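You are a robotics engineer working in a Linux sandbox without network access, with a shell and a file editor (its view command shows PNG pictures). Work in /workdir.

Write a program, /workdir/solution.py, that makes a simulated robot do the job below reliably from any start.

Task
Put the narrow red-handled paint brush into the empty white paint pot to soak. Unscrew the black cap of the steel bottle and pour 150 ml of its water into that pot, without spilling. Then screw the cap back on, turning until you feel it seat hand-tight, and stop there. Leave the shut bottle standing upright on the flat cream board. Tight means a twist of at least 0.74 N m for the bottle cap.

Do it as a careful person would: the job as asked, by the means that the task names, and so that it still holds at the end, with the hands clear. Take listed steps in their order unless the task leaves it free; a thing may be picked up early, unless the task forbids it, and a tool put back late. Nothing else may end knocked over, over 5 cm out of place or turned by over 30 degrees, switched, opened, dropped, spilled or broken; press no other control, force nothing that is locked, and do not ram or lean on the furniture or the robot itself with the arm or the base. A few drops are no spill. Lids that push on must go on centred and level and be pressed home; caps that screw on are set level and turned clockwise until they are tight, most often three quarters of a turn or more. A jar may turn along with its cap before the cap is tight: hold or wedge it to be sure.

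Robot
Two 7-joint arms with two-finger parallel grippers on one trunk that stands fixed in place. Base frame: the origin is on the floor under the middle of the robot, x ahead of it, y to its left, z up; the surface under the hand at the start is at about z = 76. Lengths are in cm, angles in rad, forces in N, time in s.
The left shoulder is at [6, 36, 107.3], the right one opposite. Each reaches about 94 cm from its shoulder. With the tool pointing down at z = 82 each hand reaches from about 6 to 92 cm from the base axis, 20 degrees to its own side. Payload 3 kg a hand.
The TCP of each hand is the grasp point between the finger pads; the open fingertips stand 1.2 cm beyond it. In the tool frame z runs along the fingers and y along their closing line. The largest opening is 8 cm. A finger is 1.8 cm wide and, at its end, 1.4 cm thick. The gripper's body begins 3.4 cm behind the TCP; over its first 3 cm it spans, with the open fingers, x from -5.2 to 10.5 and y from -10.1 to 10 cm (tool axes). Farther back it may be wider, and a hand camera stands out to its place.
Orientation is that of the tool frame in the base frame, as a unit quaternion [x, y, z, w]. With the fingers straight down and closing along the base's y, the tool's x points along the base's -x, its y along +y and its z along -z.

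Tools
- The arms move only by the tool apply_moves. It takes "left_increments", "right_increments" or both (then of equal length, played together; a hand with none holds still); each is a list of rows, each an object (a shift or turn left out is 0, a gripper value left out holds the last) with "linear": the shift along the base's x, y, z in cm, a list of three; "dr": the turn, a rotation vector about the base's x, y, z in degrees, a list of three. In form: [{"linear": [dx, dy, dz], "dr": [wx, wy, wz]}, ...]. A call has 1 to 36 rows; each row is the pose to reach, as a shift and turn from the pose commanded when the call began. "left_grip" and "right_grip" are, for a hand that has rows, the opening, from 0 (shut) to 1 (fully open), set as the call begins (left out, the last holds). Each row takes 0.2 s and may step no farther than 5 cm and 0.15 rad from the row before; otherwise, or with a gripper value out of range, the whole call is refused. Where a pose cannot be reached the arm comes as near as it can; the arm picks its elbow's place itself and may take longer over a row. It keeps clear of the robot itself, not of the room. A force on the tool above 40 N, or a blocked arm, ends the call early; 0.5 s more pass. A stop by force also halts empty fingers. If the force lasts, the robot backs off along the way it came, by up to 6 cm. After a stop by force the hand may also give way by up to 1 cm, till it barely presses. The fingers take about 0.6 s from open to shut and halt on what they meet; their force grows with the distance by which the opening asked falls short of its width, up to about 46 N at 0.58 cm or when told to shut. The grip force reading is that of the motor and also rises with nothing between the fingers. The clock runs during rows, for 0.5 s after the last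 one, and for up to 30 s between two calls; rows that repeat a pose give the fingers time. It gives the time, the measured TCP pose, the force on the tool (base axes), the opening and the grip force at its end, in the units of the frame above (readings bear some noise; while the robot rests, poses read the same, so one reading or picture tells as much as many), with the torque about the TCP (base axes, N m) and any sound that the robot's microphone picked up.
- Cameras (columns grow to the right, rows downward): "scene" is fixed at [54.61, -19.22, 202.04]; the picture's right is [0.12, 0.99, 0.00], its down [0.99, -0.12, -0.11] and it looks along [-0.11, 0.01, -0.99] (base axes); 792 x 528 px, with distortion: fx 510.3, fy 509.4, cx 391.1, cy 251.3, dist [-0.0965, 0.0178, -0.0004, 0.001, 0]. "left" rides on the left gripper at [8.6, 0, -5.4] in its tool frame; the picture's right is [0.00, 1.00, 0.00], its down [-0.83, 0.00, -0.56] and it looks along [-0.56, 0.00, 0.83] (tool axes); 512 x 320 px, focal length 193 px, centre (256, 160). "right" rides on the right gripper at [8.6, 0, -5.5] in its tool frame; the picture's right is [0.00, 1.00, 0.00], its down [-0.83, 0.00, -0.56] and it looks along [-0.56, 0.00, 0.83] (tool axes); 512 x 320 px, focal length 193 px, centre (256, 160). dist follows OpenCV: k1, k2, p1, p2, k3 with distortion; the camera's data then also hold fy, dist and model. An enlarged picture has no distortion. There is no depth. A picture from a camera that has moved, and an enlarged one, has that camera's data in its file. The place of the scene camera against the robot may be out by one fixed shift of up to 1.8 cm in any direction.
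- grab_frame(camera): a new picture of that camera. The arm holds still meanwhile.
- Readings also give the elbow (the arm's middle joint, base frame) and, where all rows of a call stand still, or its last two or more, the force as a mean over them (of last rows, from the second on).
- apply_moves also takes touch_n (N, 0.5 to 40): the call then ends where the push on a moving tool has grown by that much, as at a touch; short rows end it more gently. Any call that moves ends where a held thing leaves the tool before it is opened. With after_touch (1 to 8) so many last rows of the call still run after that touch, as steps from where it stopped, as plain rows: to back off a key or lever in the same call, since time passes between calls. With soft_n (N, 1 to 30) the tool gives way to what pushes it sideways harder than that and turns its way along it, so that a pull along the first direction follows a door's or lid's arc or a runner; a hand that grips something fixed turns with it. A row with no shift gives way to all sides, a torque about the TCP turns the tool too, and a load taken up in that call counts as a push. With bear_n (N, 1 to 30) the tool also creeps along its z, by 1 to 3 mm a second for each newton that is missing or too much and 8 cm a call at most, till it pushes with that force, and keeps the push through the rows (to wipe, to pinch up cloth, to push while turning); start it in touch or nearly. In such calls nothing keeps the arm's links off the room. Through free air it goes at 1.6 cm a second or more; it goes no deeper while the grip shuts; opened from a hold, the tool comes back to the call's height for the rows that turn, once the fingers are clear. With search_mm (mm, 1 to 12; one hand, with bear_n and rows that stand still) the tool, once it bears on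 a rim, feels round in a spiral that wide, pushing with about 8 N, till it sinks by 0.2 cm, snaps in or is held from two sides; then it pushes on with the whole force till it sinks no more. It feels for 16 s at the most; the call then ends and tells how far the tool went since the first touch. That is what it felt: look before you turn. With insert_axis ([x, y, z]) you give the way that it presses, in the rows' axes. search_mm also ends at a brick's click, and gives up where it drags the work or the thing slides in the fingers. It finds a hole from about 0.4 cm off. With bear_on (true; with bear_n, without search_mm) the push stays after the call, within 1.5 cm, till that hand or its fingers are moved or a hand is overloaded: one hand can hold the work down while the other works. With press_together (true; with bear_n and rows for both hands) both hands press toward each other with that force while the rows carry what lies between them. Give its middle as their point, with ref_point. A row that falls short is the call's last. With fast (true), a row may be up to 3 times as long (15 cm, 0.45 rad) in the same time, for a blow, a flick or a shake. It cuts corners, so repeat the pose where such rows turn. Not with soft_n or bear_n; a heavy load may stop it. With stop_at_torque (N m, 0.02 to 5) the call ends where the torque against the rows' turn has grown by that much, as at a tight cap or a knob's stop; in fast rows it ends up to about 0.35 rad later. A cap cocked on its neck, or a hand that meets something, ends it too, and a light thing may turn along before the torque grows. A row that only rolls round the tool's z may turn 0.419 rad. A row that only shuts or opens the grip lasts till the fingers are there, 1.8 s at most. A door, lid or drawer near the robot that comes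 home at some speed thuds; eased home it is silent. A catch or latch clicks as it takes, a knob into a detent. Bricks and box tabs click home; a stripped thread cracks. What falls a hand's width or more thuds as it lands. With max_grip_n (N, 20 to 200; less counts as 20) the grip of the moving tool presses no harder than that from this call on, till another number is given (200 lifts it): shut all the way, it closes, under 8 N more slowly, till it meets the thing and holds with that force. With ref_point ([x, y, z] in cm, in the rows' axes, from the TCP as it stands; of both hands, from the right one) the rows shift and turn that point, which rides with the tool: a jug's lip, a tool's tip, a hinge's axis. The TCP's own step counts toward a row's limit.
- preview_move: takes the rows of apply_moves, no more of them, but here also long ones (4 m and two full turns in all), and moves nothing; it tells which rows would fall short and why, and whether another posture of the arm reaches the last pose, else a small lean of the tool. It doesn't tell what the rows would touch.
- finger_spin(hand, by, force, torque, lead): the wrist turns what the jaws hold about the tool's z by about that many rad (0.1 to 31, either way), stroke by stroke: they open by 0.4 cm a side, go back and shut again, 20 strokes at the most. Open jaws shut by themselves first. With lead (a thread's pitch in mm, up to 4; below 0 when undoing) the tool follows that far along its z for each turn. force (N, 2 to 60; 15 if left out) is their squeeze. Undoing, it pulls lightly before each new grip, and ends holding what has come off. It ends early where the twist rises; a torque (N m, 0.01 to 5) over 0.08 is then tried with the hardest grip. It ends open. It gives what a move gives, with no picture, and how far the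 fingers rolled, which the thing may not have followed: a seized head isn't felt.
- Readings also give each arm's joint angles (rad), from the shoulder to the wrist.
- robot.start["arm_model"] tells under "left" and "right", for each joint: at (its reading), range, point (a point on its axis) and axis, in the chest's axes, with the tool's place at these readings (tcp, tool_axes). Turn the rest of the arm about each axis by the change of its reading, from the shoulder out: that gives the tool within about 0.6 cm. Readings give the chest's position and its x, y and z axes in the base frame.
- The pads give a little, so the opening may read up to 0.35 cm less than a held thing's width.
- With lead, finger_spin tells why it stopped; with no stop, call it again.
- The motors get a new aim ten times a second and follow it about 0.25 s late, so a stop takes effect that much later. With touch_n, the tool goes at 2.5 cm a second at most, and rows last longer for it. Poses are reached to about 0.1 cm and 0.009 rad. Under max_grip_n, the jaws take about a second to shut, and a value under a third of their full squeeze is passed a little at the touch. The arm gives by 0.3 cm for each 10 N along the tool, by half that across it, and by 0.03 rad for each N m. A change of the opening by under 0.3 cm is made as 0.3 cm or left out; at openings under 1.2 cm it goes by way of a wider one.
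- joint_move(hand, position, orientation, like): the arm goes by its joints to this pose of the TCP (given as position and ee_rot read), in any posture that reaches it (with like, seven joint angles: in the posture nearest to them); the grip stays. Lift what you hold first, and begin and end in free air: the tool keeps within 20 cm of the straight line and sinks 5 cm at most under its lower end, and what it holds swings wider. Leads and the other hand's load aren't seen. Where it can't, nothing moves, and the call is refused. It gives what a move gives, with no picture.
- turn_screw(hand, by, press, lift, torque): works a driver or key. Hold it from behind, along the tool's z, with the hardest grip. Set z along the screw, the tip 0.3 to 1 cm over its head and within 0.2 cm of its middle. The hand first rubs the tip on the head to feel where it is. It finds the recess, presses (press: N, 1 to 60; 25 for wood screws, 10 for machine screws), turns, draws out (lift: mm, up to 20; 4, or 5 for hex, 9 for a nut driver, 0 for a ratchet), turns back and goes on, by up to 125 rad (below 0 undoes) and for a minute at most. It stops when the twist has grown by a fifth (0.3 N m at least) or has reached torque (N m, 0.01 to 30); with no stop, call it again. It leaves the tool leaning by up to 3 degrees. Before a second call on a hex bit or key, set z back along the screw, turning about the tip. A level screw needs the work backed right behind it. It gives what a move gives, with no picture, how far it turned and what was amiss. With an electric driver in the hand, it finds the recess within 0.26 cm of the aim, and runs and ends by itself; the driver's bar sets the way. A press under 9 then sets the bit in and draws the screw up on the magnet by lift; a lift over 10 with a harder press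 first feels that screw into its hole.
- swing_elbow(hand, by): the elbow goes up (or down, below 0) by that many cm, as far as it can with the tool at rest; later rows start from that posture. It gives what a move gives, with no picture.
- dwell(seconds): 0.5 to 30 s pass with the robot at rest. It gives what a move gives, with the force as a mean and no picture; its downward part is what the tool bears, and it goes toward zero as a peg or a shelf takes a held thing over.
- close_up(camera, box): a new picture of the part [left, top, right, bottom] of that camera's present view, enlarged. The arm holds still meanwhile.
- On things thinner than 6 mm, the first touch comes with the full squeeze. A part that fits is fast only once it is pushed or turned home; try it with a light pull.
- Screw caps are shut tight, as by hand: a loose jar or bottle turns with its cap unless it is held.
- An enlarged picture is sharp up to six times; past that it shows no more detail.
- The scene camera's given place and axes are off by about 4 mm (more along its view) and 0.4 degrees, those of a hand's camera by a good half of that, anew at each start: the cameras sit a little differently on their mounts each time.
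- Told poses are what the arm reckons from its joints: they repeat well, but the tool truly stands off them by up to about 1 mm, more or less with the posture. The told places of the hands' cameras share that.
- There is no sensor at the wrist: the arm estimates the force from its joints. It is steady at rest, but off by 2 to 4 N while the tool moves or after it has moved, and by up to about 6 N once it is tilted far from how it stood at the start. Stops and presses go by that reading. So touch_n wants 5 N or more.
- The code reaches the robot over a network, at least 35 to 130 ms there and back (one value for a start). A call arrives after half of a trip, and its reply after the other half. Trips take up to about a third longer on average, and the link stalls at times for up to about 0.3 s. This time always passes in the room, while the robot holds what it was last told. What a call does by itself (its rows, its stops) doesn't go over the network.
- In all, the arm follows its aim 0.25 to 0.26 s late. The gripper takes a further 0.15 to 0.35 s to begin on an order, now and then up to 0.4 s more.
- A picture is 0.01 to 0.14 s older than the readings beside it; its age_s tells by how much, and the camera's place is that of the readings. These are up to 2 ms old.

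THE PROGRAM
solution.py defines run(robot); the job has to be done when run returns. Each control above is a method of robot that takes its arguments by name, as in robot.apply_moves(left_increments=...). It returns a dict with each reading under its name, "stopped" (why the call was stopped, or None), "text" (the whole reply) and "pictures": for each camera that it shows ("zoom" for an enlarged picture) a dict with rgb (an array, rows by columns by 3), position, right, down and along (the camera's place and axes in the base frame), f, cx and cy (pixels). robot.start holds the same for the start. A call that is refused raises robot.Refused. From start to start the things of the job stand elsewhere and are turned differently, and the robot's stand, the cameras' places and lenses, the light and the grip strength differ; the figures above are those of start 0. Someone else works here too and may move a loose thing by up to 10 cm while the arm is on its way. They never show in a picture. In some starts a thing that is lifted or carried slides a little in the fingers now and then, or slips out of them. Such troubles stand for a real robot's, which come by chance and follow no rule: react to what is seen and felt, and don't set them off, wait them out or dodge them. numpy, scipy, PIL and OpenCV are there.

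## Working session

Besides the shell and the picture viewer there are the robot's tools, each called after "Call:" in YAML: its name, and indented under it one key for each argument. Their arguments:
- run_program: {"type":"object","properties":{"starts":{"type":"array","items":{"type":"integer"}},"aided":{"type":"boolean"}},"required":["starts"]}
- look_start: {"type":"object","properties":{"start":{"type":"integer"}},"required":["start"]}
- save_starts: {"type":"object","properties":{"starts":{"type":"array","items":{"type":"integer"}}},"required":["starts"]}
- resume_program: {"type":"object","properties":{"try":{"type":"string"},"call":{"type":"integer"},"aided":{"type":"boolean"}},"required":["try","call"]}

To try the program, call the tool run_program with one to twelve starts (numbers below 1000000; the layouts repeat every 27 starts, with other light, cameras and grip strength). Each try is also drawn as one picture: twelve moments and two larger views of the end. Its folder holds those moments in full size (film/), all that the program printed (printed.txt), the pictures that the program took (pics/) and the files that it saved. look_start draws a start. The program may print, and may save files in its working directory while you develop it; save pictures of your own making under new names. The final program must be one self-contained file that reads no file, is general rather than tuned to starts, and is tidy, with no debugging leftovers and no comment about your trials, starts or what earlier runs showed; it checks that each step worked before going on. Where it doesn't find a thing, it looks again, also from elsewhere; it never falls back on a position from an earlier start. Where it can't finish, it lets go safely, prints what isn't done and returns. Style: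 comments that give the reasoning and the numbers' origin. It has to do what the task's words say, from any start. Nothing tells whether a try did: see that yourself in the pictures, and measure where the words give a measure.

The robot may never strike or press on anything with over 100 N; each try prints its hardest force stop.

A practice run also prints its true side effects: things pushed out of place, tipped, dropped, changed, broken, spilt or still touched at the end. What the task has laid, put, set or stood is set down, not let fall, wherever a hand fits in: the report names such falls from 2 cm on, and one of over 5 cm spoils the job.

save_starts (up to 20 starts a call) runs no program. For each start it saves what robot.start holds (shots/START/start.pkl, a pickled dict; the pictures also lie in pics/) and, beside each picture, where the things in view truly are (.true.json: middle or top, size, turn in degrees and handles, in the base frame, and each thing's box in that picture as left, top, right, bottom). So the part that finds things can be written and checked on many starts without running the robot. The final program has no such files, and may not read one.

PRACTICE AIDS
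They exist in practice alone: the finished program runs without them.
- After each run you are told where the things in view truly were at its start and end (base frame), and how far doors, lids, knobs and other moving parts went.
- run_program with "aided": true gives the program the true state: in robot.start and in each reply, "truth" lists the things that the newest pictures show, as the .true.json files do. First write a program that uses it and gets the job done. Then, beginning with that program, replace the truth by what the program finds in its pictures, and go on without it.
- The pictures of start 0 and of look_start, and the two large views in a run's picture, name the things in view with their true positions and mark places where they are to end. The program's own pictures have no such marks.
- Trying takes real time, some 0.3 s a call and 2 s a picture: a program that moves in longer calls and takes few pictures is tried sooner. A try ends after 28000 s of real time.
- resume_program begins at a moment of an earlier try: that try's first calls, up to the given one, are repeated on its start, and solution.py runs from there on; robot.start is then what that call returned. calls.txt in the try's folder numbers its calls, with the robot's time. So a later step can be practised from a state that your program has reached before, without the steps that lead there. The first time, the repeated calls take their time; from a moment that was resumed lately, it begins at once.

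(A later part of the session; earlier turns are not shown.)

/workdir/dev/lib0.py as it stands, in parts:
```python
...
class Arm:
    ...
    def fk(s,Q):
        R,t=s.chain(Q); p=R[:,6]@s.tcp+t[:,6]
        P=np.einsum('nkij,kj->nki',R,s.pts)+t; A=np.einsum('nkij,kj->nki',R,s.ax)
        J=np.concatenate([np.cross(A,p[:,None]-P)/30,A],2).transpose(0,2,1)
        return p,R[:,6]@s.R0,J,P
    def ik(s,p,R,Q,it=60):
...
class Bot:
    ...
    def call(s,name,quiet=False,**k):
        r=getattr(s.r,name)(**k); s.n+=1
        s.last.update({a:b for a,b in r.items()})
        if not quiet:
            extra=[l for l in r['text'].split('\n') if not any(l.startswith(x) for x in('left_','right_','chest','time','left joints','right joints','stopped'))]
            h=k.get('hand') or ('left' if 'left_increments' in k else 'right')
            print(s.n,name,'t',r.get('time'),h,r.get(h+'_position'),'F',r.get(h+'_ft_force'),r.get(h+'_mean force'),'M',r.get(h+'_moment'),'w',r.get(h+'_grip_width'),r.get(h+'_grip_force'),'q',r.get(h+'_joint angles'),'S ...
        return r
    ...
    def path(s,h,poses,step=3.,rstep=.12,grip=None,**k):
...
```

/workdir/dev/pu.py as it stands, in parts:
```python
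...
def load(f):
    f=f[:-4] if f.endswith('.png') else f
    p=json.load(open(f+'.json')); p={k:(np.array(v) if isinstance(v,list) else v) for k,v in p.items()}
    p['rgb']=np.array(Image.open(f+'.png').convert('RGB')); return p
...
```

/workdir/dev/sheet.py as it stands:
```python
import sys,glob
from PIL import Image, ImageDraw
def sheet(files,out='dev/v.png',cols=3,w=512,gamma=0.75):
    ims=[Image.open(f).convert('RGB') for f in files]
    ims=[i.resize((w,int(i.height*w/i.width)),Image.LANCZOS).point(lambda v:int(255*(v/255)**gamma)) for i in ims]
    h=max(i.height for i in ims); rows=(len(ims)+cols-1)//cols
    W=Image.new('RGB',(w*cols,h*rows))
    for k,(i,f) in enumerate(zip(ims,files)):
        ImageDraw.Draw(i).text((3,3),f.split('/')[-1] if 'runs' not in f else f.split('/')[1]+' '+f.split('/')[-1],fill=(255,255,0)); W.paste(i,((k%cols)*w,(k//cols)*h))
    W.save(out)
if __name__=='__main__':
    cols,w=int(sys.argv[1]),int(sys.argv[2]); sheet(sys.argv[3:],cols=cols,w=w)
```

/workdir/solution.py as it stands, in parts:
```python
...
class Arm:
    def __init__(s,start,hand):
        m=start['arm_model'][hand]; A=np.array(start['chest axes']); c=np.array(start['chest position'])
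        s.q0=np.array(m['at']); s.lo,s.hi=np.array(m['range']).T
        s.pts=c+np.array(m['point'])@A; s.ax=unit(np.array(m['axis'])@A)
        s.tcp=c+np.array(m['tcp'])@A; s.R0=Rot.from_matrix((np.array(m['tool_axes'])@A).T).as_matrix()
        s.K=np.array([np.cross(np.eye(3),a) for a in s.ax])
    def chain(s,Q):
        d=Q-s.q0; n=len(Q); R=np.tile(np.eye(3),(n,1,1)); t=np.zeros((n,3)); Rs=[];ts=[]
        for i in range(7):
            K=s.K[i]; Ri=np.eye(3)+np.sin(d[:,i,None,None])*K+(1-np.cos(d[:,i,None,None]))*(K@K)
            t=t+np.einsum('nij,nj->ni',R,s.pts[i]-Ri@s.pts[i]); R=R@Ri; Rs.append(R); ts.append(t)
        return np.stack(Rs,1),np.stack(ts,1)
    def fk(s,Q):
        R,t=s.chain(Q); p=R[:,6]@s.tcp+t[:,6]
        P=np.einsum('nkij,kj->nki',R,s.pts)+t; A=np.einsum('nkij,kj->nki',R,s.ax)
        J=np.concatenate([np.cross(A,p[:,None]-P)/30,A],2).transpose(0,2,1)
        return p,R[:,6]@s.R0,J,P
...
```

View /workdir/dev/v.png

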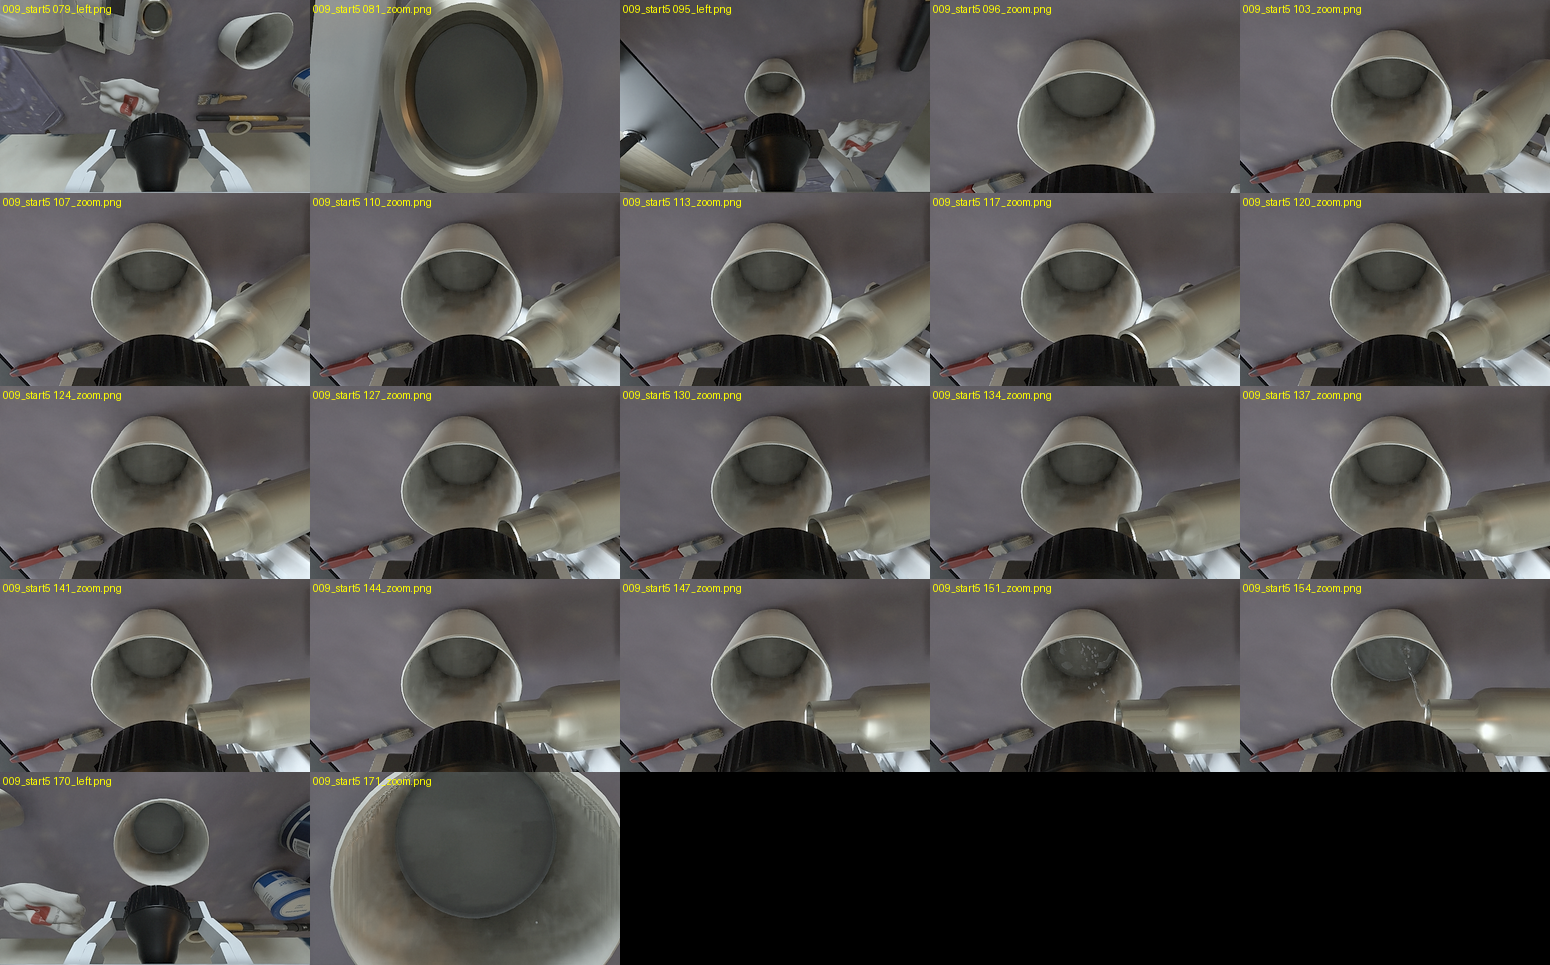

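```bash
cd /workdir; d=runs/009_start5/pics; python3 dev/sheet.py 2 768 $d/081_zoom.png $d/151_zoom.png $d/154_zoom.png $d/171_zoom.png; cat $d/171_zoom.json $d/081_zoom.json; python3 -c "
from PIL import Image; print(Image.open('$d/171_zoom.png').size)"; grep STOP runs/009_start5/printed.txt
```

```text
{"position": [46.99, 13.67, 103.19], "right": [0.0085, 1.0, -0.0005], "down": [0.8265, -0.0068, 0.563], "along": [0.563, -0.0053, -0.8265], "f": 617.4, "cx": 252.8, "cy": 323.2, "age_s": 0.051}{"position": [49.59, -14.06, 120.25], "right": [0.0069, 1.0, 0.0055], "down": [0.8255, -0.0088, 0.5643], "along": [0.5644, 0.0006, -0.8255], "f": 1028.9, "cx": 266.7, "cy": 853.3, "age_s": 0.044}(512, 320)
19 apply_moves t 133.1 right [68.18, 10.13, 92.65] F [-0.1, -1.0, -4.6] None M [0.03, 0.34, -0.23] w 6.42 55.7 q [0.379, 0.766, 0.134, 1.655, 2.082, 1.009, 0.117] STOP stopped in row 11 (right hand): the force on the tool passed its limit at 54 N (the readings are from after the stop); the commanded pose is now the measured one ['stops so far: 1, the hardest at 54 N']
```

View /workdir/dev/v.png

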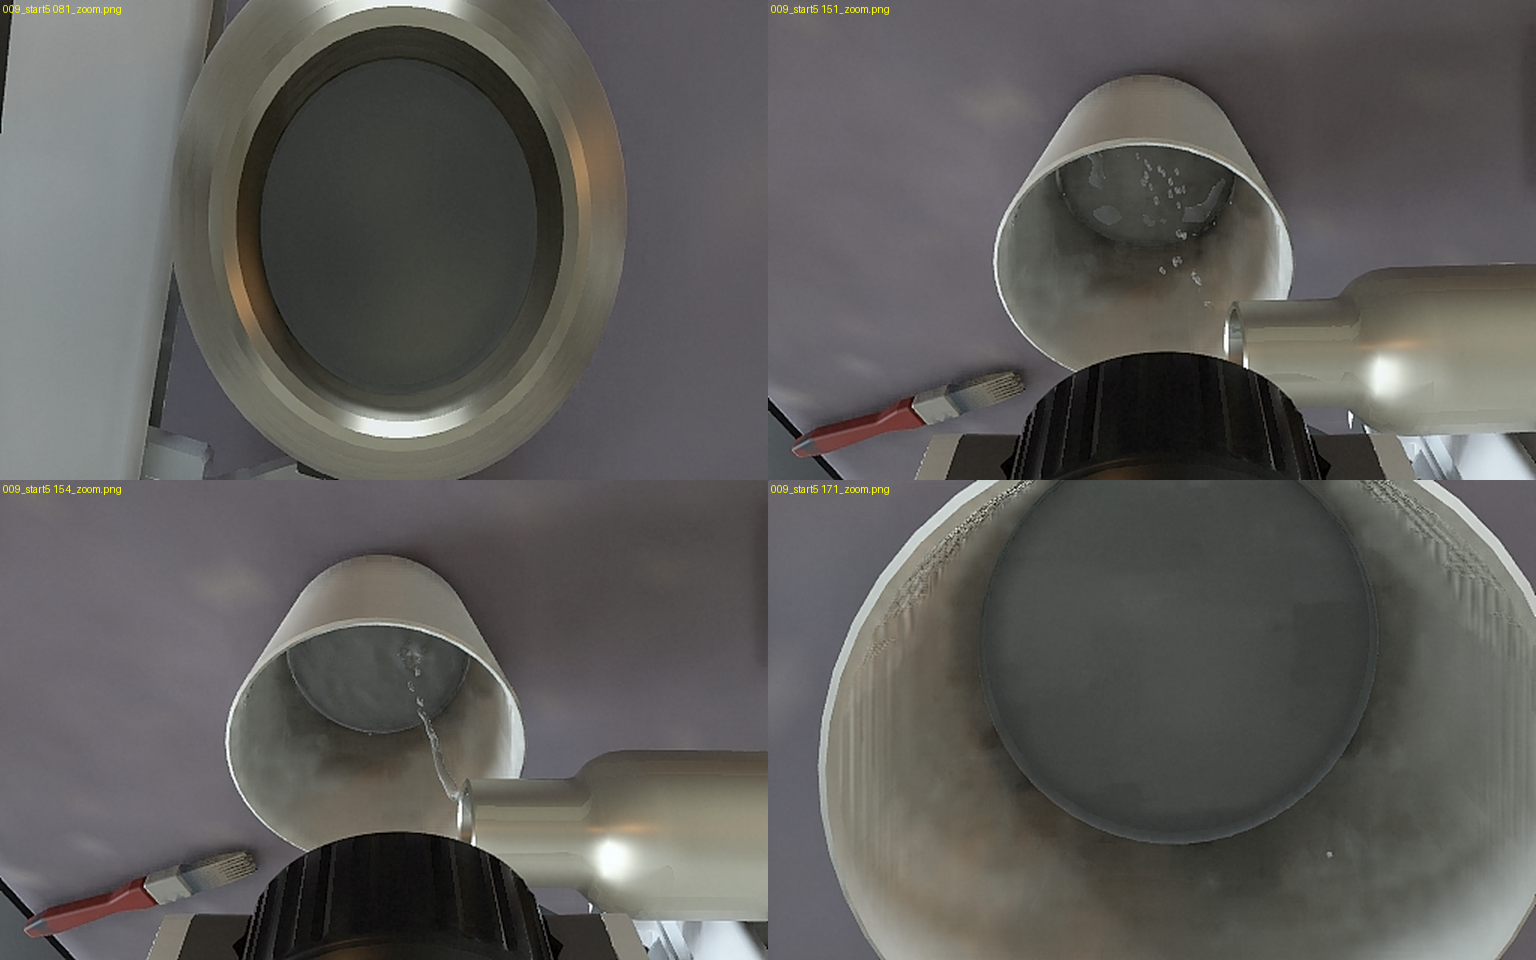

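```bash
cd /workdir
cat > /tmp/t.py <<'E'
import sys; sys.path.insert(0,'dev')
from lib0 import *
st=pickle.load(open('shots/5/start.pkl','rb'))
L=Arm(st,'left'); Rr=Arm(st,'right')
def test(A,qa,qb,n=20):
    pa,Ra,_,_=A.fk(np.array([qa])); pb,Rb,_,_=A.fk(np.array([qb])); Q=np.array([qa],float)
    w=Rot.from_matrix(Rb[0]@Ra[0].T).as_rotvec()
    for i in range(1,n+1):
        Q,e=A.ik(pa+(pb-pa)*i/n,Rot.from_rotvec(w*i/n).as_matrix()@Ra,Q,5)
    print(np.round(Q[0],3),qb,np.round(pb[0],2))
test(L,[0.538,0.442,0.368,1.689,-0.18,1.045,-0.302],[0.829, 0.412, 0.028, 1.695, -0.014, 1.031, 1.995])
test(L,[0.379, 0.037, 0.084, 1.796, -0.003, 1.311, 0.463],[0.648, 0.613, 0.197, 0.991, -0.113, 1.546, 0.812])
test(L,[0.363, 0.096, 0.059, 2.199, -0.007, 0.846, 0.426],[0.627, -0.239, 0.377, 2.498, 0.112, 0.871, 0.923])
test(Rr,[-0.019, -0.141, -0.192, 2.709, 1.602, 1.518, 0.567],[-0.077, 0.463, -0.134, 2.539, 1.646, 1.623, 0.143])
test(Rr,[-0.077, 0.463, -0.134, 2.539, 1.646, 1.623, 0.143],[0.04, 0.48, 0.016, 2.487, 1.883, 1.51, 0.162])
test(Rr,[-0.302, -1.414, 1.302, 2.875, -0.599, 0.265, -1.265],[-0.483, -1.532, 1.864, 2.791, -0.457, 0.204, -0.838])
test(Rr,[0.04, 0.48, 0.016, 2.487, 1.883, 1.51, 0.162],[0.379, 0.766, 0.134, 1.655, 2.082, 1.009, 0.117])
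from PIL import Image
W=Image.new('RGB',(1536,1080))
k=0
for s in range(0,12):
    st=pickle.load(open(f'shots/{s}/start.pkl','rb'))
    im=Image.fromarray(st['pictures']['left' if s%2 else 'right']['rgb']).crop((40,200,472,320)).resize((768,180*1),Image.LANCZOS)
    W.paste(im,((k%2)*768,(k//2)*180)); k+=1
W.save('dev/v.png')
E
python3 /tmp/t.py
```

```text
[ 0.832  0.412  0.025  1.695 -0.013  1.031  1.994] [0.829, 0.412, 0.028, 1.695, -0.014, 1.031, 1.995] [ 49.61 -13.95  99.76]
[ 0.65   0.613  0.193  0.991 -0.111  1.546  0.811] [0.648, 0.613, 0.197, 0.991, -0.113, 1.546, 0.812] [ 58.07 -14.02 115.07]
[ 0.641 -0.238  0.363  2.498  0.107  0.871  0.926] [0.627, -0.239, 0.377, 2.498, 0.112, 0.871, 0.923] [ 29.74  -1.53 100.59]
[-0.033  0.466 -0.176  2.539  1.655  1.641  0.144] [-0.077, 0.463, -0.134, 2.539, 1.646, 1.623, 0.143] [ 46.88 -23.9   86.51]
[0.049 0.48  0.007 2.487 1.885 1.514 0.163] [0.04, 0.48, 0.016, 2.487, 1.883, 1.51, 0.162] [ 49.43 -14.31  86.47]
[-0.483 -1.532  1.864  2.791 -0.458  0.204 -0.838] [-0.483, -1.532, 1.864, 2.791, -0.457, 0.204, -0.838] [ 41.84 -11.67  92.93]
[0.384 0.765 0.128 1.655 2.085 1.012 0.118] [0.379, 0.766, 0.134, 1.655, 2.082, 1.009, 0.117] [68.12 10.19 92.66]
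```

View /workdir/dev/v.png

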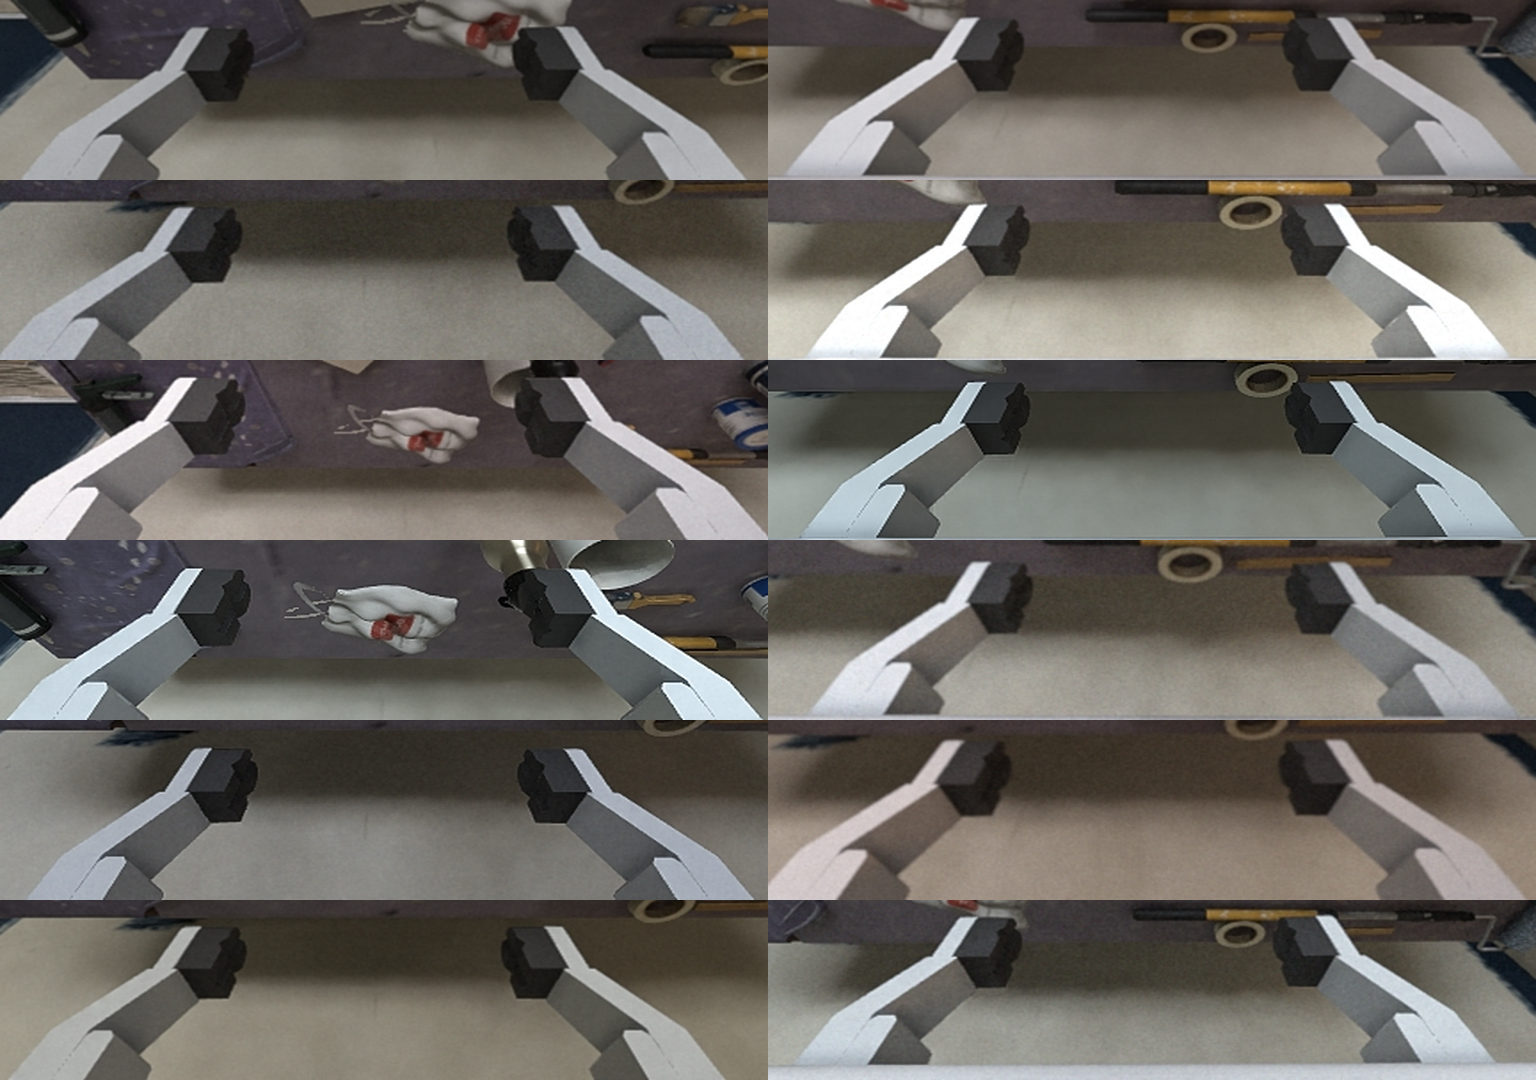

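```bash
cd /workdir; cat > /tmp/t.py <<'E'
import sys; sys.path.insert(0,'dev')
from lib0 import *
from PIL import Image
for s in range(0,40,4):
    st=pickle.load(open(f'shots/{s}/start.pkl','rb'))
    for h in('left','right'):
        p=st['pictures'][h]; R=Rot.from_quat(st[h+'_ee_rot']).as_matrix()
        print(s,h,np.round(R.T@(p['position']-st[h+'_position']),2),np.round(R.T@p['along'],3),np.round(R.T@p['right'],3),p['f'],p['cx'],p['cy'],p['rgb'].shape,'dist' in p)
st=pickle.load(open('shots/6/start.pkl','rb'))
im=st['pictures']['right']['rgb']
a=cv2.resize(im[205:320,60:200],None,fx=5,fy=5,interpolation=cv2.INTER_CUBIC); b=cv2.resize(im[205:320,312:452],None,fx=5,fy=5,interpolation=cv2.INTER_CUBIC)
for I,x0 in((a,60),(b,312)):
    for x in range(x0,x0+140):
        if x%10==0: I[::6,(x-x0)*5]=(0,255,0); cv2.putText(I,str(x),((x-x0)*5,10),0,.4,(255,255,0))
    for y in range(210,320,10): I[(y-205)*5,::6]=(0,255,0); cv2.putText(I,str(y),(0,(y-205)*5),0,.4,(255,255,0))
Image.fromarray(np.hstack([a,b])).save('dev/v.png')
E
python3 /tmp/t.py
```

```text
0 left [ 8.63 -0.06 -5.26] [-0.562  0.     0.827] [0.001 1.    0.   ] 192.9 256.0 160.0 (320, 512, 3) False
0 right [ 8.66  0.08 -5.55] [-0.561  0.     0.828] [ 0.  1. -0.] 192.9 256.0 160.0 (320, 512, 3) False
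4 left [ 8.63  0.03 -5.28] [-0.562 -0.     0.827] [-0.001  1.     0.   ] 192.9 256.0 160.0 (320, 512, 3) False
4 right [ 8.51  0.11 -5.55] [-0.563 -0.001  0.826] [-0.002  1.    -0.   ] 192.9 256.0 160.0 (320, 512, 3) False
8 left [ 8.65 -0.03 -5.24] [-0.562 -0.002  0.827] [-0.001  1.     0.001] 192.9 256.0 160.0 (320, 512, 3) False
8 right [ 8.68  0.14 -5.53] [-0.562 -0.002  0.827] [-0.001  1.     0.001] 192.9 256.0 160.0 (320, 512, 3) False
12 left [ 8.62  0.03 -5.27] [-0.564  0.     0.826] [0. 1. 0.] 192.9 256.0 160.0 (320, 512, 3) False
12 right [ 8.49  0.11 -5.51] [-0.563  0.     0.826] [0.001 1.    0.   ] 192.9 256.0 160.0 (320, 512, 3) False
16 left [ 8.47  0.03 -5.3 ] [-0.562 -0.001  0.827] [0.    1.    0.001] 192.9 256.0 160.0 (320, 512, 3) False
16 right [ 8.54 -0.12 -5.5 ] [-0.563 -0.002  0.827] [-0.001  1.     0.002] 192.9 256.0 160.0 (320, 512, 3) False
20 left [ 8.61  0.02 -5.3 ] [-0.562 -0.001  0.827] [-0.     1.     0.001] 192.9 256.0 160.0 (320, 512, 3) False
20 right [ 8.57  0.1  -5.5 ] [-0.562 -0.002  0.827] [-0.001  1.     0.001] 192.9 256.0 160.0 (320, 512, 3) False
24 left [ 8.62  0.04 -5.31] [-0.562 -0.     0.827] [0.001 1.    0.001] 192.9 256.0 160.0 (320, 512, 3) False
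24 right [ 8.48  0.08 -5.5 ] [-0.561  0.     0.828] [-0.  1. -0.] 192.9 256.0 160.0 (320, 512, 3) False
28 left [ 8.49 -0.04 -5.29] [-0.561  0.001  0.828] [ 0.  1. -0.] 192.9 256.0 160.0 (320, 512, 3) False
28 right [ 8.61 -0.1  -5.5 ] [-0.562 -0.001  0.827] [-0.002  1.    -0.   ] 192.9 256.0 160.0 (320, 512, 3) False
32 left [ 8.62 -0.03 -5.28] [-0.562 -0.001  0.827] [-0.     1.     0.001] 192.9 256.0 160.0 (320, 512, 3) False
32 right [ 8.64  0.04 -5.53] [-0.562 -0.     0.827] [0. 1. 0.] 192.9 256.0 160.0 (320, 512, 3) False
36 left [ 8.5   0.01 -5.3 ] [-0.563 -0.001  0.827] [-0.002  1.    -0.   ] 192.9 256.0 160.0 (320, 512, 3) False
36 right [ 8.54 -0.1  -5.52] [-0.563 -0.001  0.826] [-0.002  1.     0.   ] 192.9 256.0 160.0 (320, 512, 3) False
```

View /workdir/dev/v.png

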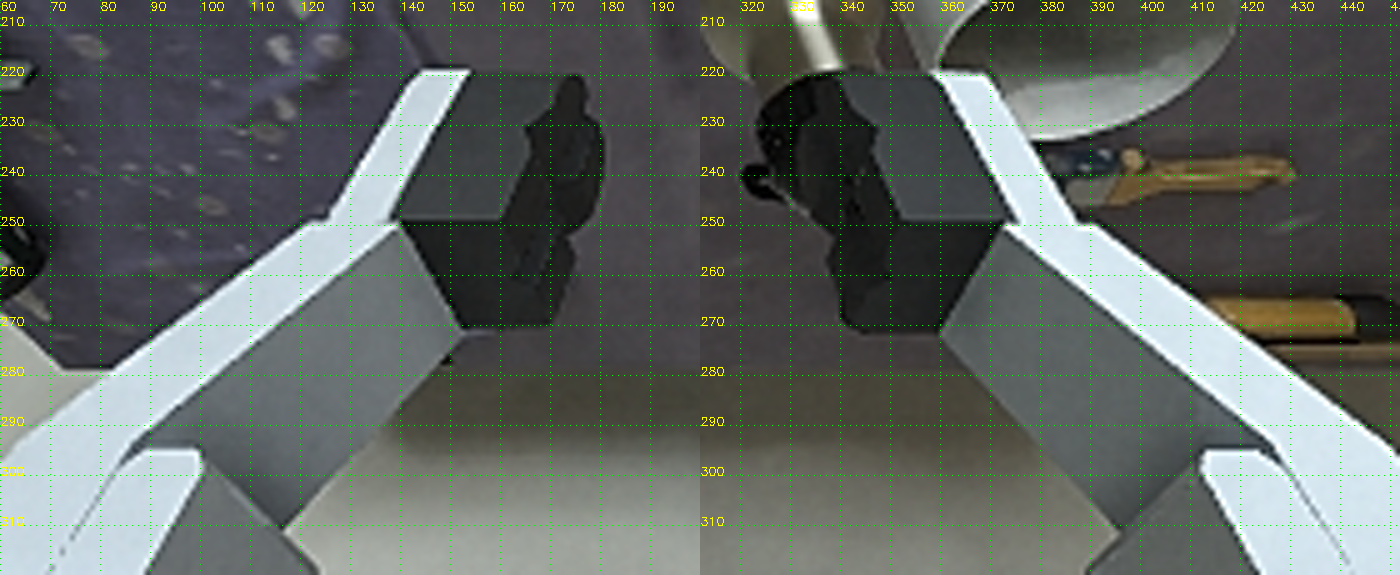

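```bash
cd /workdir
cat > src/10_base.py <<'E'
"""Put the red brush into the pot, pour 150 ml from the bottle, shut it and stand it on the board.

One hand holds the bottle from the side and pours by rolling its wrist. The other works the cap
from above and, during the pour, reads the water level in the pot with its camera. Every thing
is found in pictures and looked at again just before it is touched; every motion is first played
through on a model of the arms and the table. Lengths are in cm, angles in rad, forces in N.
"""
import cv2
import numpy as np
from scipy import ndimage, optimize
from scipy.spatial.transform import Rotation

UP = np.array([0.0, 0.0, 1.0])
FLAT = np.array([1.0, 1.0, 0.0])
TABLE = 76.0

# Shapes of the things, measured in rectified close-ups. Heights count from a thing's foot.
BOARD_HALF = np.array([10.0, 14.0])
BOARD_TOP = 1.2
POT_HEIGHT, POT_RIM, POT_FOOT = 12.0, 6.72, 5.65     # outer radii at the rim and at the foot
POT_FLOOR, POT_FLOOR_RADIUS = 0.5, 5.4
BOTTLE_RADIUS, SHOULDER = 3.28, 17.5
NECK_RADIUS, NECK_FOOT, MOUTH, BORE = 2.08, 19.5, 23.8, 1.85
CAP_RADIUS, CAP_FOOT, CAP_BAND, CAP_TOP = 2.55, 22.2, 24.3, 26.8
LUG_REACH = 3.8                                      # a thin loop stands out of the cap's band
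# Along the brush, from its middle toward the bristles.
BRUSH_HALF, FERRULE, BRISTLES = 10.85, 1.8, 5.2
BRUSH_LEVEL = 0.75                                   # height of its axis as it lies
HANDLE_WIDTH = ([-10.85, -9.0, -7.0, -2.0, 0.0, 1.8], [0.55, 0.9, 1.0, 0.78, 1.1, 1.25])  # halves

# A hand's camera in the tool frame: its place and, as columns, its right, down and along.
CAMERA_PLACE = np.array([8.6, 0.0, -5.4])
CAMERA_AXES = np.array([[0.0, -0.827, -0.562], [1.0, 0.0, 0.0], [0.0, -0.562, 0.827]])


class GiveUp(Exception):
    """A step cannot be done."""


# ---------------------------------------------------------------------------------- geometry

def norm(v):
    return np.linalg.norm(v, axis=-1)


def unit(v):
    v = np.asarray(v, float)
    return v / np.maximum(norm(v), 1e-9)[..., None]


def heading(angle):
    angle = np.asarray(angle, float)
    return np.stack([np.cos(angle), np.sin(angle), 0 * angle], -1)


def bearing(v):
    return np.arctan2(v[..., 1], v[..., 0])


def wrap(angle):
    return (angle + np.pi) % (2 * np.pi) - np.pi


def turn(axis, angle):
    return Rotation.from_rotvec(np.asarray(axis, float) * angle).as_matrix()


def turn_between(start, end):
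    """The rotation vector, in the base frame, that takes one orientation to another."""
    return Rotation.from_matrix(end @ np.swapaxes(start, -1, -2)).as_rotvec()


def frame(z, x):
    """The orientation with this z axis and with its x axis as near to the given one as can be."""
    z = unit(z)
    x = unit(x - z * (z @ x))
    return np.column_stack([x, np.cross(z, x), z])


def sideways(angle):
    """Tool level and pointing along a bearing, camera on top."""
    return frame(heading(angle), UP)


def downward(angle):
    """Tool straight down, its camera looking along a bearing."""
    return frame(-UP, -heading(angle))


def on_table(xy, height=0.0):
    return np.array([xy[0], xy[1], TABLE + height])


def circle(count):
    return heading(np.arange(count) * 2 * np.pi / count)


def mesh(*axes):
    return np.stack(np.meshgrid(*axes, indexing="ij"), -1).reshape(-1, len(axes))


def segment_distance(points, a, b):
    along = np.clip((points - a) @ (b - a) / ((b - a) @ (b - a)), 0, 1)
    return norm(points - a - along[..., None] * (b - a))


def cylinder_distance(points, centre, radius, top):
    """Signed distance from an upright cylinder that stands on the table."""
    out, above = norm((points - centre)[..., :2]) - radius, points[..., 2] - top
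    inside = np.minimum(np.maximum(out, above), 0)
    return np.hypot(np.maximum(out, 0), np.maximum(above, 0)) + inside


def between(poses, step, swing):
    """Poses filled in along straight legs, at most step and swing apart; the first is left out."""
    filled = []
    for (p0, r0), (p1, r1) in zip(poses, poses[1:]):
        spin = turn_between(r0, r1)
        count = int(np.ceil(max(norm(p1 - p0) / step, norm(spin) / swing, 1e-6)))
        filled += [(p0 + (p1 - p0) * t, turn(spin, t) @ r0) for t in np.arange(1, count + 1) / count]
    return filled


def camera_pose(eye, target, roll):
    """The tool pose that puts a hand's camera at eye, aimed at target, with the bottom of its
    picture toward the bearing roll."""
    along = unit(target - eye)
    right = unit(np.cross(heading(roll) - 0.3 * UP, along))
    tool = np.column_stack([right, np.cross(along, right), along]) @ CAMERA_AXES.T
    tool = Rotation.from_matrix(tool).as_matrix()
    return eye - tool @ CAMERA_PLACE, tool


E
cat > src/20_arm.py <<'E'
# -------------------------------------------------------------------------------- kinematics

def box_shell(low, high, spacing=2.6):
    axes = [np.linspace(a, b, int(np.ceil((b - a) / spacing)) + 1) for a, b in zip(low, high)]
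    points = mesh(*axes)
    return points[(np.isclose(points, low) | np.isclose(points, high)).any(1)]


# The gripper's body and its camera as points in the tool frame, from the robot's description.
GRIPPER = np.vstack([box_shell([-5.2, -10.2, -10.4], [3.4, 10.2, -3.4], 3.5),
                     box_shell([5.5, -2.0, -9.5], [10.6, 2.0, -3.4], 4.0)])


class Arm:
    """Kinematics and bulk of one arm, for many postures at once."""

    def __init__(self, start, name):
        model = start["arm_model"][name]
        chest, axes = np.array(start["chest position"]), np.array(start["chest axes"])
        self.side = 1 if name == "left" else -1
        self.home = np.array(model["at"])
        self.low, self.high = np.array(model["range"]).T
        self.pivots = chest + np.array(model["point"]) @ axes
        self.axes = unit(np.array(model["axis"]) @ axes)
        self.tcp = chest + np.array(model["tcp"]) @ axes
        self.tool = Rotation.from_matrix((np.array(model["tool_axes"]) @ axes).T).as_matrix()
        self.skews = np.array([np.cross(np.eye(3), axis) for axis in self.axes])
        self.shoulder = self.pivots[0]
        self.links, self.centres, self.radii = map(np.array, zip(*self._balls()))

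    def _balls(self):
        """(link, centre, radius) of balls that cover the links as the pictures show them."""
        shoulder, _, upper, elbow, wrist = self.pivots[:5]
        forearm = self.axes[4] * np.sign(self.axes[4] @ (elbow - wrist))
        inward = -self.side * self.axes[5]          # the forearm's thin half runs on this side
        balls = [(1, shoulder + t * (upper - shoulder), 7.0) for t in (0.0, 0.35, 0.7)]
        balls += [(2, elbow + s * self.axes[3], 6.8) for s in (-5, 5)]
        balls += [(4, wrist + s * forearm, 6.0) for s in (22, 29, 36)]
        balls += [(4, wrist + s * forearm + 7.5 * inward, 5.0) for s in (0, 6, 12, 18)]
        balls += [(5, wrist, 5.5)]
        balls += [(6, self.tcp + self.tool @ [0, 0, z], 4.8) for z in (-13, -17, -21, -25)]
        balls += [(6, self.tcp + self.tool @ [4.2, y, -13], 3.3) for y in (-4.2, 4.2)]
        return balls

    def _chain(self, joints):
        angles = (joints - self.home)[:, :, None, None]
        steps = (np.eye(3) + np.sin(angles) * self.skews
                 + (1 - np.cos(angles)) * (self.skews @ self.skews))
        shifts = self.pivots - np.einsum("nkij,kj->nki", steps, self.pivots)
        for k in range(1, 7):
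            shifts[:, k] = shifts[:, k - 1] + np.einsum("nij,nj->ni", steps[:, k - 1], shifts[:, k])
            steps[:, k] = steps[:, k - 1] @ steps[:, k]
        return steps, shifts

    def poses(self, joints):
        turns, shifts = self._chain(joints)
        return turns[:, 6] @ self.tcp + shifts[:, 6], turns[:, 6] @ self.tool

    def balls(self, joints):
        turns, shifts = self._chain(joints)
        return np.einsum("nkij,kj->nki", turns[:, self.links], self.centres) + shifts[:, self.links]

    def solve(self, places, tools, joints, rounds):
        """Least joint motion toward the poses, which is how the arm picks its elbow's place too.
        Gives the joints and what is left of the error, with 30 cm weighing as much as 1 rad."""
        for left in range(rounds, -1, -1):
            turns, shifts = self._chain(joints)
            place = turns[:, 6] @ self.tcp + shifts[:, 6]
            error = np.hstack([(places - place) / 30, turn_between(turns[:, 6] @ self.tool, tools)])
            if not left:
                return joints, norm(error)
            pivots = np.einsum("nkij,kj->nki", turns, self.pivots) + shifts
            axes = np.einsum("nkij,kj->nki", turns, self.axes)
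            rates = np.concatenate([np.cross(axes, place[:, None] - pivots) / 30, axes], 2)
            damped = np.swapaxes(rates, 1, 2) @ rates + 1e-3 * np.eye(6)
            step = (rates @ np.linalg.solve(damped, error[..., None]))[..., 0]
            step *= np.minimum(1, 0.45 / (np.abs(step).max(1, keepdims=True) + 1e-9))
            joints = np.clip(joints + step, self.low, self.high)

    def slack(self, joints):
        """How far the nearest joint is from its stop. The elbow is straight at 0.47 rad, where
        the arm can neither reach on nor feel forces, so that counts as a stop too."""
        stops = np.minimum(joints - self.low, self.high - joints).min(-1)
        return np.minimum(stops, (joints[..., 3] - 0.47) / 2)


E
cat > src/30_view.py <<'E'
# ---------------------------------------------------------------------------------- pictures

class View:
    """A picture together with the camera that took it."""

    def __init__(self, picture, shift=0.0):
        self.rgb = np.asarray(picture["rgb"], np.float32)
        self.eye = np.asarray(picture["position"], float) + shift
        self.axes = unit([picture["right"], picture["down"], picture["along"]])
        self.focal = np.array([picture["f"], picture.get("fy", picture["f"])], float)
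        self.centre = np.array([picture["cx"], picture["cy"]], float) - 0.5
        self.lens = picture.get("dist")
        self.size = np.array(self.rgb.shape[1::-1])
        self.hidden = np.zeros(self.rgb.shape[:2], np.uint8)     # pixels that show the robot

    def project(self, points):
        """Column and row of each point; far outside the picture for those behind the camera."""
        local = (np.asarray(points, float) - self.eye) @ self.axes.T
        x, y = np.moveaxis(local[..., :2] / np.maximum(local[..., 2:], 1e-3), -1, 0)
        if self.lens is not None:
            k1, k2, p1, p2, k3 = self.lens
            r2 = np.minimum(x * x + y * y, 1.5)
            gain = 1 + r2 * (k1 + r2 * (k2 + r2 * k3))
            x, y = (x * gain + 2 * p1 * x * y + p2 * (r2 + 2 * x * x),
                    y * gain + 2 * p2 * x * y + p1 * (r2 + 2 * y * y))
        pixels = np.stack([x, y], -1) * self.focal + self.centre
        return np.where(local[..., 2:] > 0.5, np.clip(pixels, -9e3, 9e3), -9e3)

    def read(self, image, pixels):
        """An image's values between its pixels; nan outside of it."""
        flat = pixels.reshape(-1, 2).astype(np.float32)
        padded = np.resize(flat, (len(flat) // 1024 + 1, 1024, 2))
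        values = cv2.remap(image, padded, None, cv2.INTER_LINEAR,
                           borderMode=cv2.BORDER_CONSTANT, borderValue=(np.nan,) * 4)
        values = values.reshape(-1, *image.shape[2:])[:len(flat)]
        return values.reshape(pixels.shape[:-1] + image.shape[2:])

    def sample(self, image, points):
        return self.read(image, self.project(points))

    def scale(self, point):
        """Pixels to the cm at a point."""
        return self.focal[0] / max((point - self.eye) @ self.axes[2], 1.0)

    def paint(self, mask, points, value=1):
        """Fill the outline of a convex body, given by points on it, into a mask."""
        pixels = self.project(points)
        pixels = pixels[pixels[:, 0] > -9e3]
        if len(pixels) >= 3:
            cv2.fillConvexPoly(mask, cv2.convexHull(np.round(pixels).astype(np.int32)), value)


# The white side of an open finger, which faces the hand's camera from the plane x = 0.9 of the
# tool frame: straight pieces of its outline as (y, z) to (y, z), with the white on their left.
FINGER_OUTLINE = np.array([[[5.37, 1.14], [5.37, -0.88]], [[5.88, 1.16], [5.37, 1.16]],
                           [[5.90, -0.88], [5.90, 1.14]], [[5.33, -0.93], [6.35, -2.93]],
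                           [[7.20, -2.88], [6.15, -0.93]]])


def camera_error(view, place, tool):
    """How far a hand's camera truly is from its told place, in the tool frame.

    The mount differs by some mm from day to day. The open fingers are always in the picture and
    always at the same place, so the shift that lays their outline onto it is that error."""
    along = np.linspace(0.12, 0.88, 9)[:, None, None]
    starts, ends = FINGER_OUTLINE[:, 0], FINGER_OUTLINE[:, 1]
    middle = starts + along * (ends - starts)
    inward = 0.07 * unit(ends - starts)[:, ::-1] * [-1, 1]

    def both_fingers(points):
        points = np.insert(points.reshape(-1, 2), 0, 0.9, axis=1)
        return place + np.vstack([points, points * [1, -1, 1]]) @ tool.T

    inner, outer = both_fingers(middle + inward), both_fingers(middle - inward)
    grey = np.log(cv2.GaussianBlur(view.rgb.mean(2), (0, 0), 0.8) + 10)

    def contrast(errors):
        moved = (errors @ tool.T)[:, None]
        step = view.sample(grey, inner - moved) - view.sample(grey, outer - moved)
        return np.nan_to_num(np.tanh(step)).mean(1)

    best = np.zeros(3)
    for span, count in ((0.9, 19), (0.1, 11)):
        errors = best + mesh(*[np.linspace(-span, span, count)] * 3)
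        scores = contrast(errors)
        best = errors[scores.argmax()]
    return best, scores.max()


E
cat > /tmp/t.py <<'E'
import pickle
exec(open('src/10_base.py').read()+open('src/20_arm.py').read()+open('src/30_view.py').read())
def back(u,v):
    d=CAMERA_AXES@[(u-256)/192.9,(v-160)/192.9,1]; t=(0.9-8.6)/d[0]; return np.round(CAMERA_PLACE+t*d,2)[1:]
for uv in [(154,219),(138,249),(144,219),(125,249),(139,250),(86,294),(121,250),(64,293),(358,219),(375,249),(369,220),(387,249),(373,250),(427,294),(391,250),(451,293)]: print(uv,back(*uv))
E_=[]
for s in range(40):
    st=pickle.load(open(f'shots/{s}/start.pkl','rb'))
    for h in('left','right'):
        R=Rotation.from_quat(st[h+'_ee_rot']).as_matrix(); v=View(st['pictures'][h]); p=np.array(st[h+'_position'])
        e,sc=camera_error(v,p,R); E_.append([*e,sc,*(R.T@(v.eye-p)+e)])
E_=np.array(E_); np.set_printoptions(precision=2,suppress=True); print(E_[:12]); 
for k in (0,1): print(E_[k::2].mean(0),E_[k::2].std(0),E_[k::2].min(0),E_[k::2].max(0))
E
python3 /tmp/t.py
```

```text
(154, 219) [-5.    0.79]
(138, 249) [-4.99 -0.77]
(144, 219) [-5.49  0.79]
(125, 249) [-5.54 -0.77]
(139, 250) [-4.93 -0.81]
(86, 294) [-5.97 -2.44]
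(121, 250) [-5.69 -0.81]
(64, 293) [-6.77 -2.41]
(358, 219) [5.   0.79]
(375, 249) [ 5.03 -0.77]
(369, 220) [5.51 0.73]
(387, 249) [ 5.54 -0.77]
(373, 250) [ 4.93 -0.81]
(427, 294) [ 6.01 -2.44]
(391, 250) [ 5.69 -0.81]
(451, 293) [ 6.87 -2.41]
[[ 0.72  0.3  -1.    0.37  9.35  0.24 -6.26]
 [ 0.78 -0.06 -0.7   0.35  9.44  0.02 -6.25]
 [ 0.64  0.04 -0.76  0.35  9.14 -0.04 -6.02]
 [ 0.96  0.06 -0.86  0.31  9.56 -0.08 -6.41]
 [ 1.    0.   -0.98  0.28  9.46 -0.03 -6.25]
 [ 0.64  0.4  -0.1   0.36  9.18  0.27 -5.63]
 [ 0.96 -0.18 -1.    0.37  9.56 -0.13 -6.28]
 [ 0.78 -0.18 -0.9   0.4   9.35 -0.09 -6.43]
 [ 0.52  0.18 -0.66  0.4   9.15  0.21 -5.94]
 [ 0.24  0.04 -0.08  0.41  8.75  0.15 -5.63]
 [ 0.84 -0.1  -0.94  0.42  9.34 -0.16 -6.23]
 [ 0.76 -0.24 -0.66  0.36  9.45 -0.34 -6.19]]
[ 0.66  0.02 -0.69  0.36  9.22  0.02 -5.97] [0.22 0.17 0.25 0.03 0.21 0.15 0.24] [ 0.14 -0.34 -1.    0.28  8.76 -0.3  -6.31] [ 1.    0.46 -0.16  0.45  9.56  0.4  -5.47]
[ 0.72 -0.   -0.5   0.37  9.28 -0.01 -6.01] [0.2  0.18 0.29 0.03 0.18 0.16 0.29] [ 0.24 -0.3  -1.    0.31  8.75 -0.34 -6.52] [ 1.    0.4   0.26  0.47  9.57  0.33 -5.27]
```

```bash
cd /workdir; cat > /tmp/t.py <<'E'
import pickle,json
exec(open('src/10_base.py').read()+open('src/20_arm.py').read()+open('src/30_view.py').read())
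np.set_printoptions(precision=3,suppress=True)
FINGER_OUTLINE=np.array([[[5.0,.79],[5.01,-.77]],[[5.5,.78],[5.0,.78]],[[5.54,-.77],[5.5,.78]],[[4.93,-.81],[5.99,-2.44]],[[6.82,-2.41],[5.69,-.81]]])
D=[]
for s in range(40):
    st=pickle.load(open(f'shots/{s}/start.pkl','rb'))
    for h in('left','right'):
        R=Rotation.from_quat(st[h+'_ee_rot']).as_matrix(); v=View(st['pictures'][h]); p=np.array(st[h+'_position'])
        D.append((v,p,R,np.log(cv2.GaussianBlur(v.rgb.mean(2),(0,0),.8)+10)))
for it in range(3):
    E_=np.array([[*e,sc,*(R.T@(v.eye-p)+e)] for v,p,R,g in D for e,sc in [camera_error(v,p,R)]])
    print(E_.mean(0),E_.std(0),E_[:,3].min())
    m=E_[:,:3].mean(0); Ec=E_[:,:3]-m
    # refit each edge with zero-mean errors
    for k in range(5):
        def sc(x):
            a,b=FINGER_OUTLINE[k]; n=unit(b-a)[::-1]*[-1,1]; a=a+n*x[0]; b=b+n*x[1]
            mid=a+np.linspace(.12,.88,9)[:,None]*(b-a); tot=0
            for (v,p,R,g),e in zip(D,Ec):
                f=lambda P:v.sample(g,p+(np.vstack([np.insert(P,0,.9,1),np.insert(P,0,.9,1)*[1,-1,1]])-e)@R.T)
                tot+=np.nan_to_num(np.tanh(f(mid+.07*n)-f(mid-.07*n))).mean()
            return -tot/len(D)
        G=mesh(np.linspace(-.3,.3,13),[0]); x0=min([np.array([g,g]) for g in np.linspace(-.3,.3,13)],key=sc)
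        r=optimize.minimize(sc,x0,method='Nelder-Mead',options=dict(initial_simplex=x0+np.array([[0,0],[.04,0],[0,.04]]),xatol=.003,fatol=1e-3))
        a,b=FINGER_OUTLINE[k]; n=unit(b-a)[::-1]*[-1,1]; FINGER_OUTLINE[k]=[a+n*r.x[0],b+n*r.x[1]]; print(k,r.x,r.fun)
print(np.round(FINGER_OUTLINE,2).tolist())
for k in (0,1): print(E_[k::2].mean(0),E_[k::2].std(0))
print(E_[10:12])
E
python3 /tmp/t.py
```

```text
[ 0.179  0.009 -0.385  0.582  8.741  0.008 -5.788] [0.222 0.164 0.279 0.053 0.202 0.144 0.261] 0.48354700207710266
0 [-0.099 -0.158] -0.6866148710250854
1 [-0.237 -0.277] -0.5772618055343628
2 [0.103 0.084] -0.6208702325820923
3 [0.004 0.036] -0.4488522410392761
4 [ 0.027 -0.073] -0.42291322350502014
[ 0.02   0.008 -0.036  0.561  8.582  0.007 -5.439] [0.22  0.162 0.278 0.042 0.199 0.141 0.259] 0.4740818440914154
0 [0. 0.] -0.6883483529090881
1 [ 0.001 -0.004] -0.5894342660903931
2 [ 0.003 -0.003] -0.6207005381584167
3 [0. 0.] -0.4486997723579407
4 [0.001 0.001] -0.42443934082984924
[ 0.019  0.008 -0.034  0.56   8.581  0.008 -5.437] [0.219 0.162 0.279 0.042 0.199 0.142 0.26 ] 0.4743276834487915
0 [0.001 0.001] -0.6877610683441162
1 [ 0.004 -0.002] -0.5903497338294983
2 [-0.     0.001] -0.6209998726844788
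3 [0.    0.001] -0.44883665442466736
4 [0. 0.] -0.42448878288269043
[[[4.9, 0.79], [4.85, -0.77]], [[5.5, 1.01], [5.0, 1.06]], [[5.43, -0.77], [5.42, 0.78]], [[4.93, -0.81], [6.02, -2.42]], [[6.8, -2.43], [5.75, -0.77]]]
[-0.008  0.009 -0.133  0.558  8.555  0.01  -5.42 ] [0.223 0.161 0.276 0.044 0.207 0.142 0.273]
[ 0.046  0.007  0.065  0.562  8.606  0.005 -5.454] [0.212 0.163 0.244 0.04  0.187 0.141 0.246]
[[ 0.16  -0.1   -0.2    0.62   8.66  -0.16  -5.49 ]
 [ 0.1   -0.2   -0.18   0.537  8.789 -0.301 -5.707]]
```

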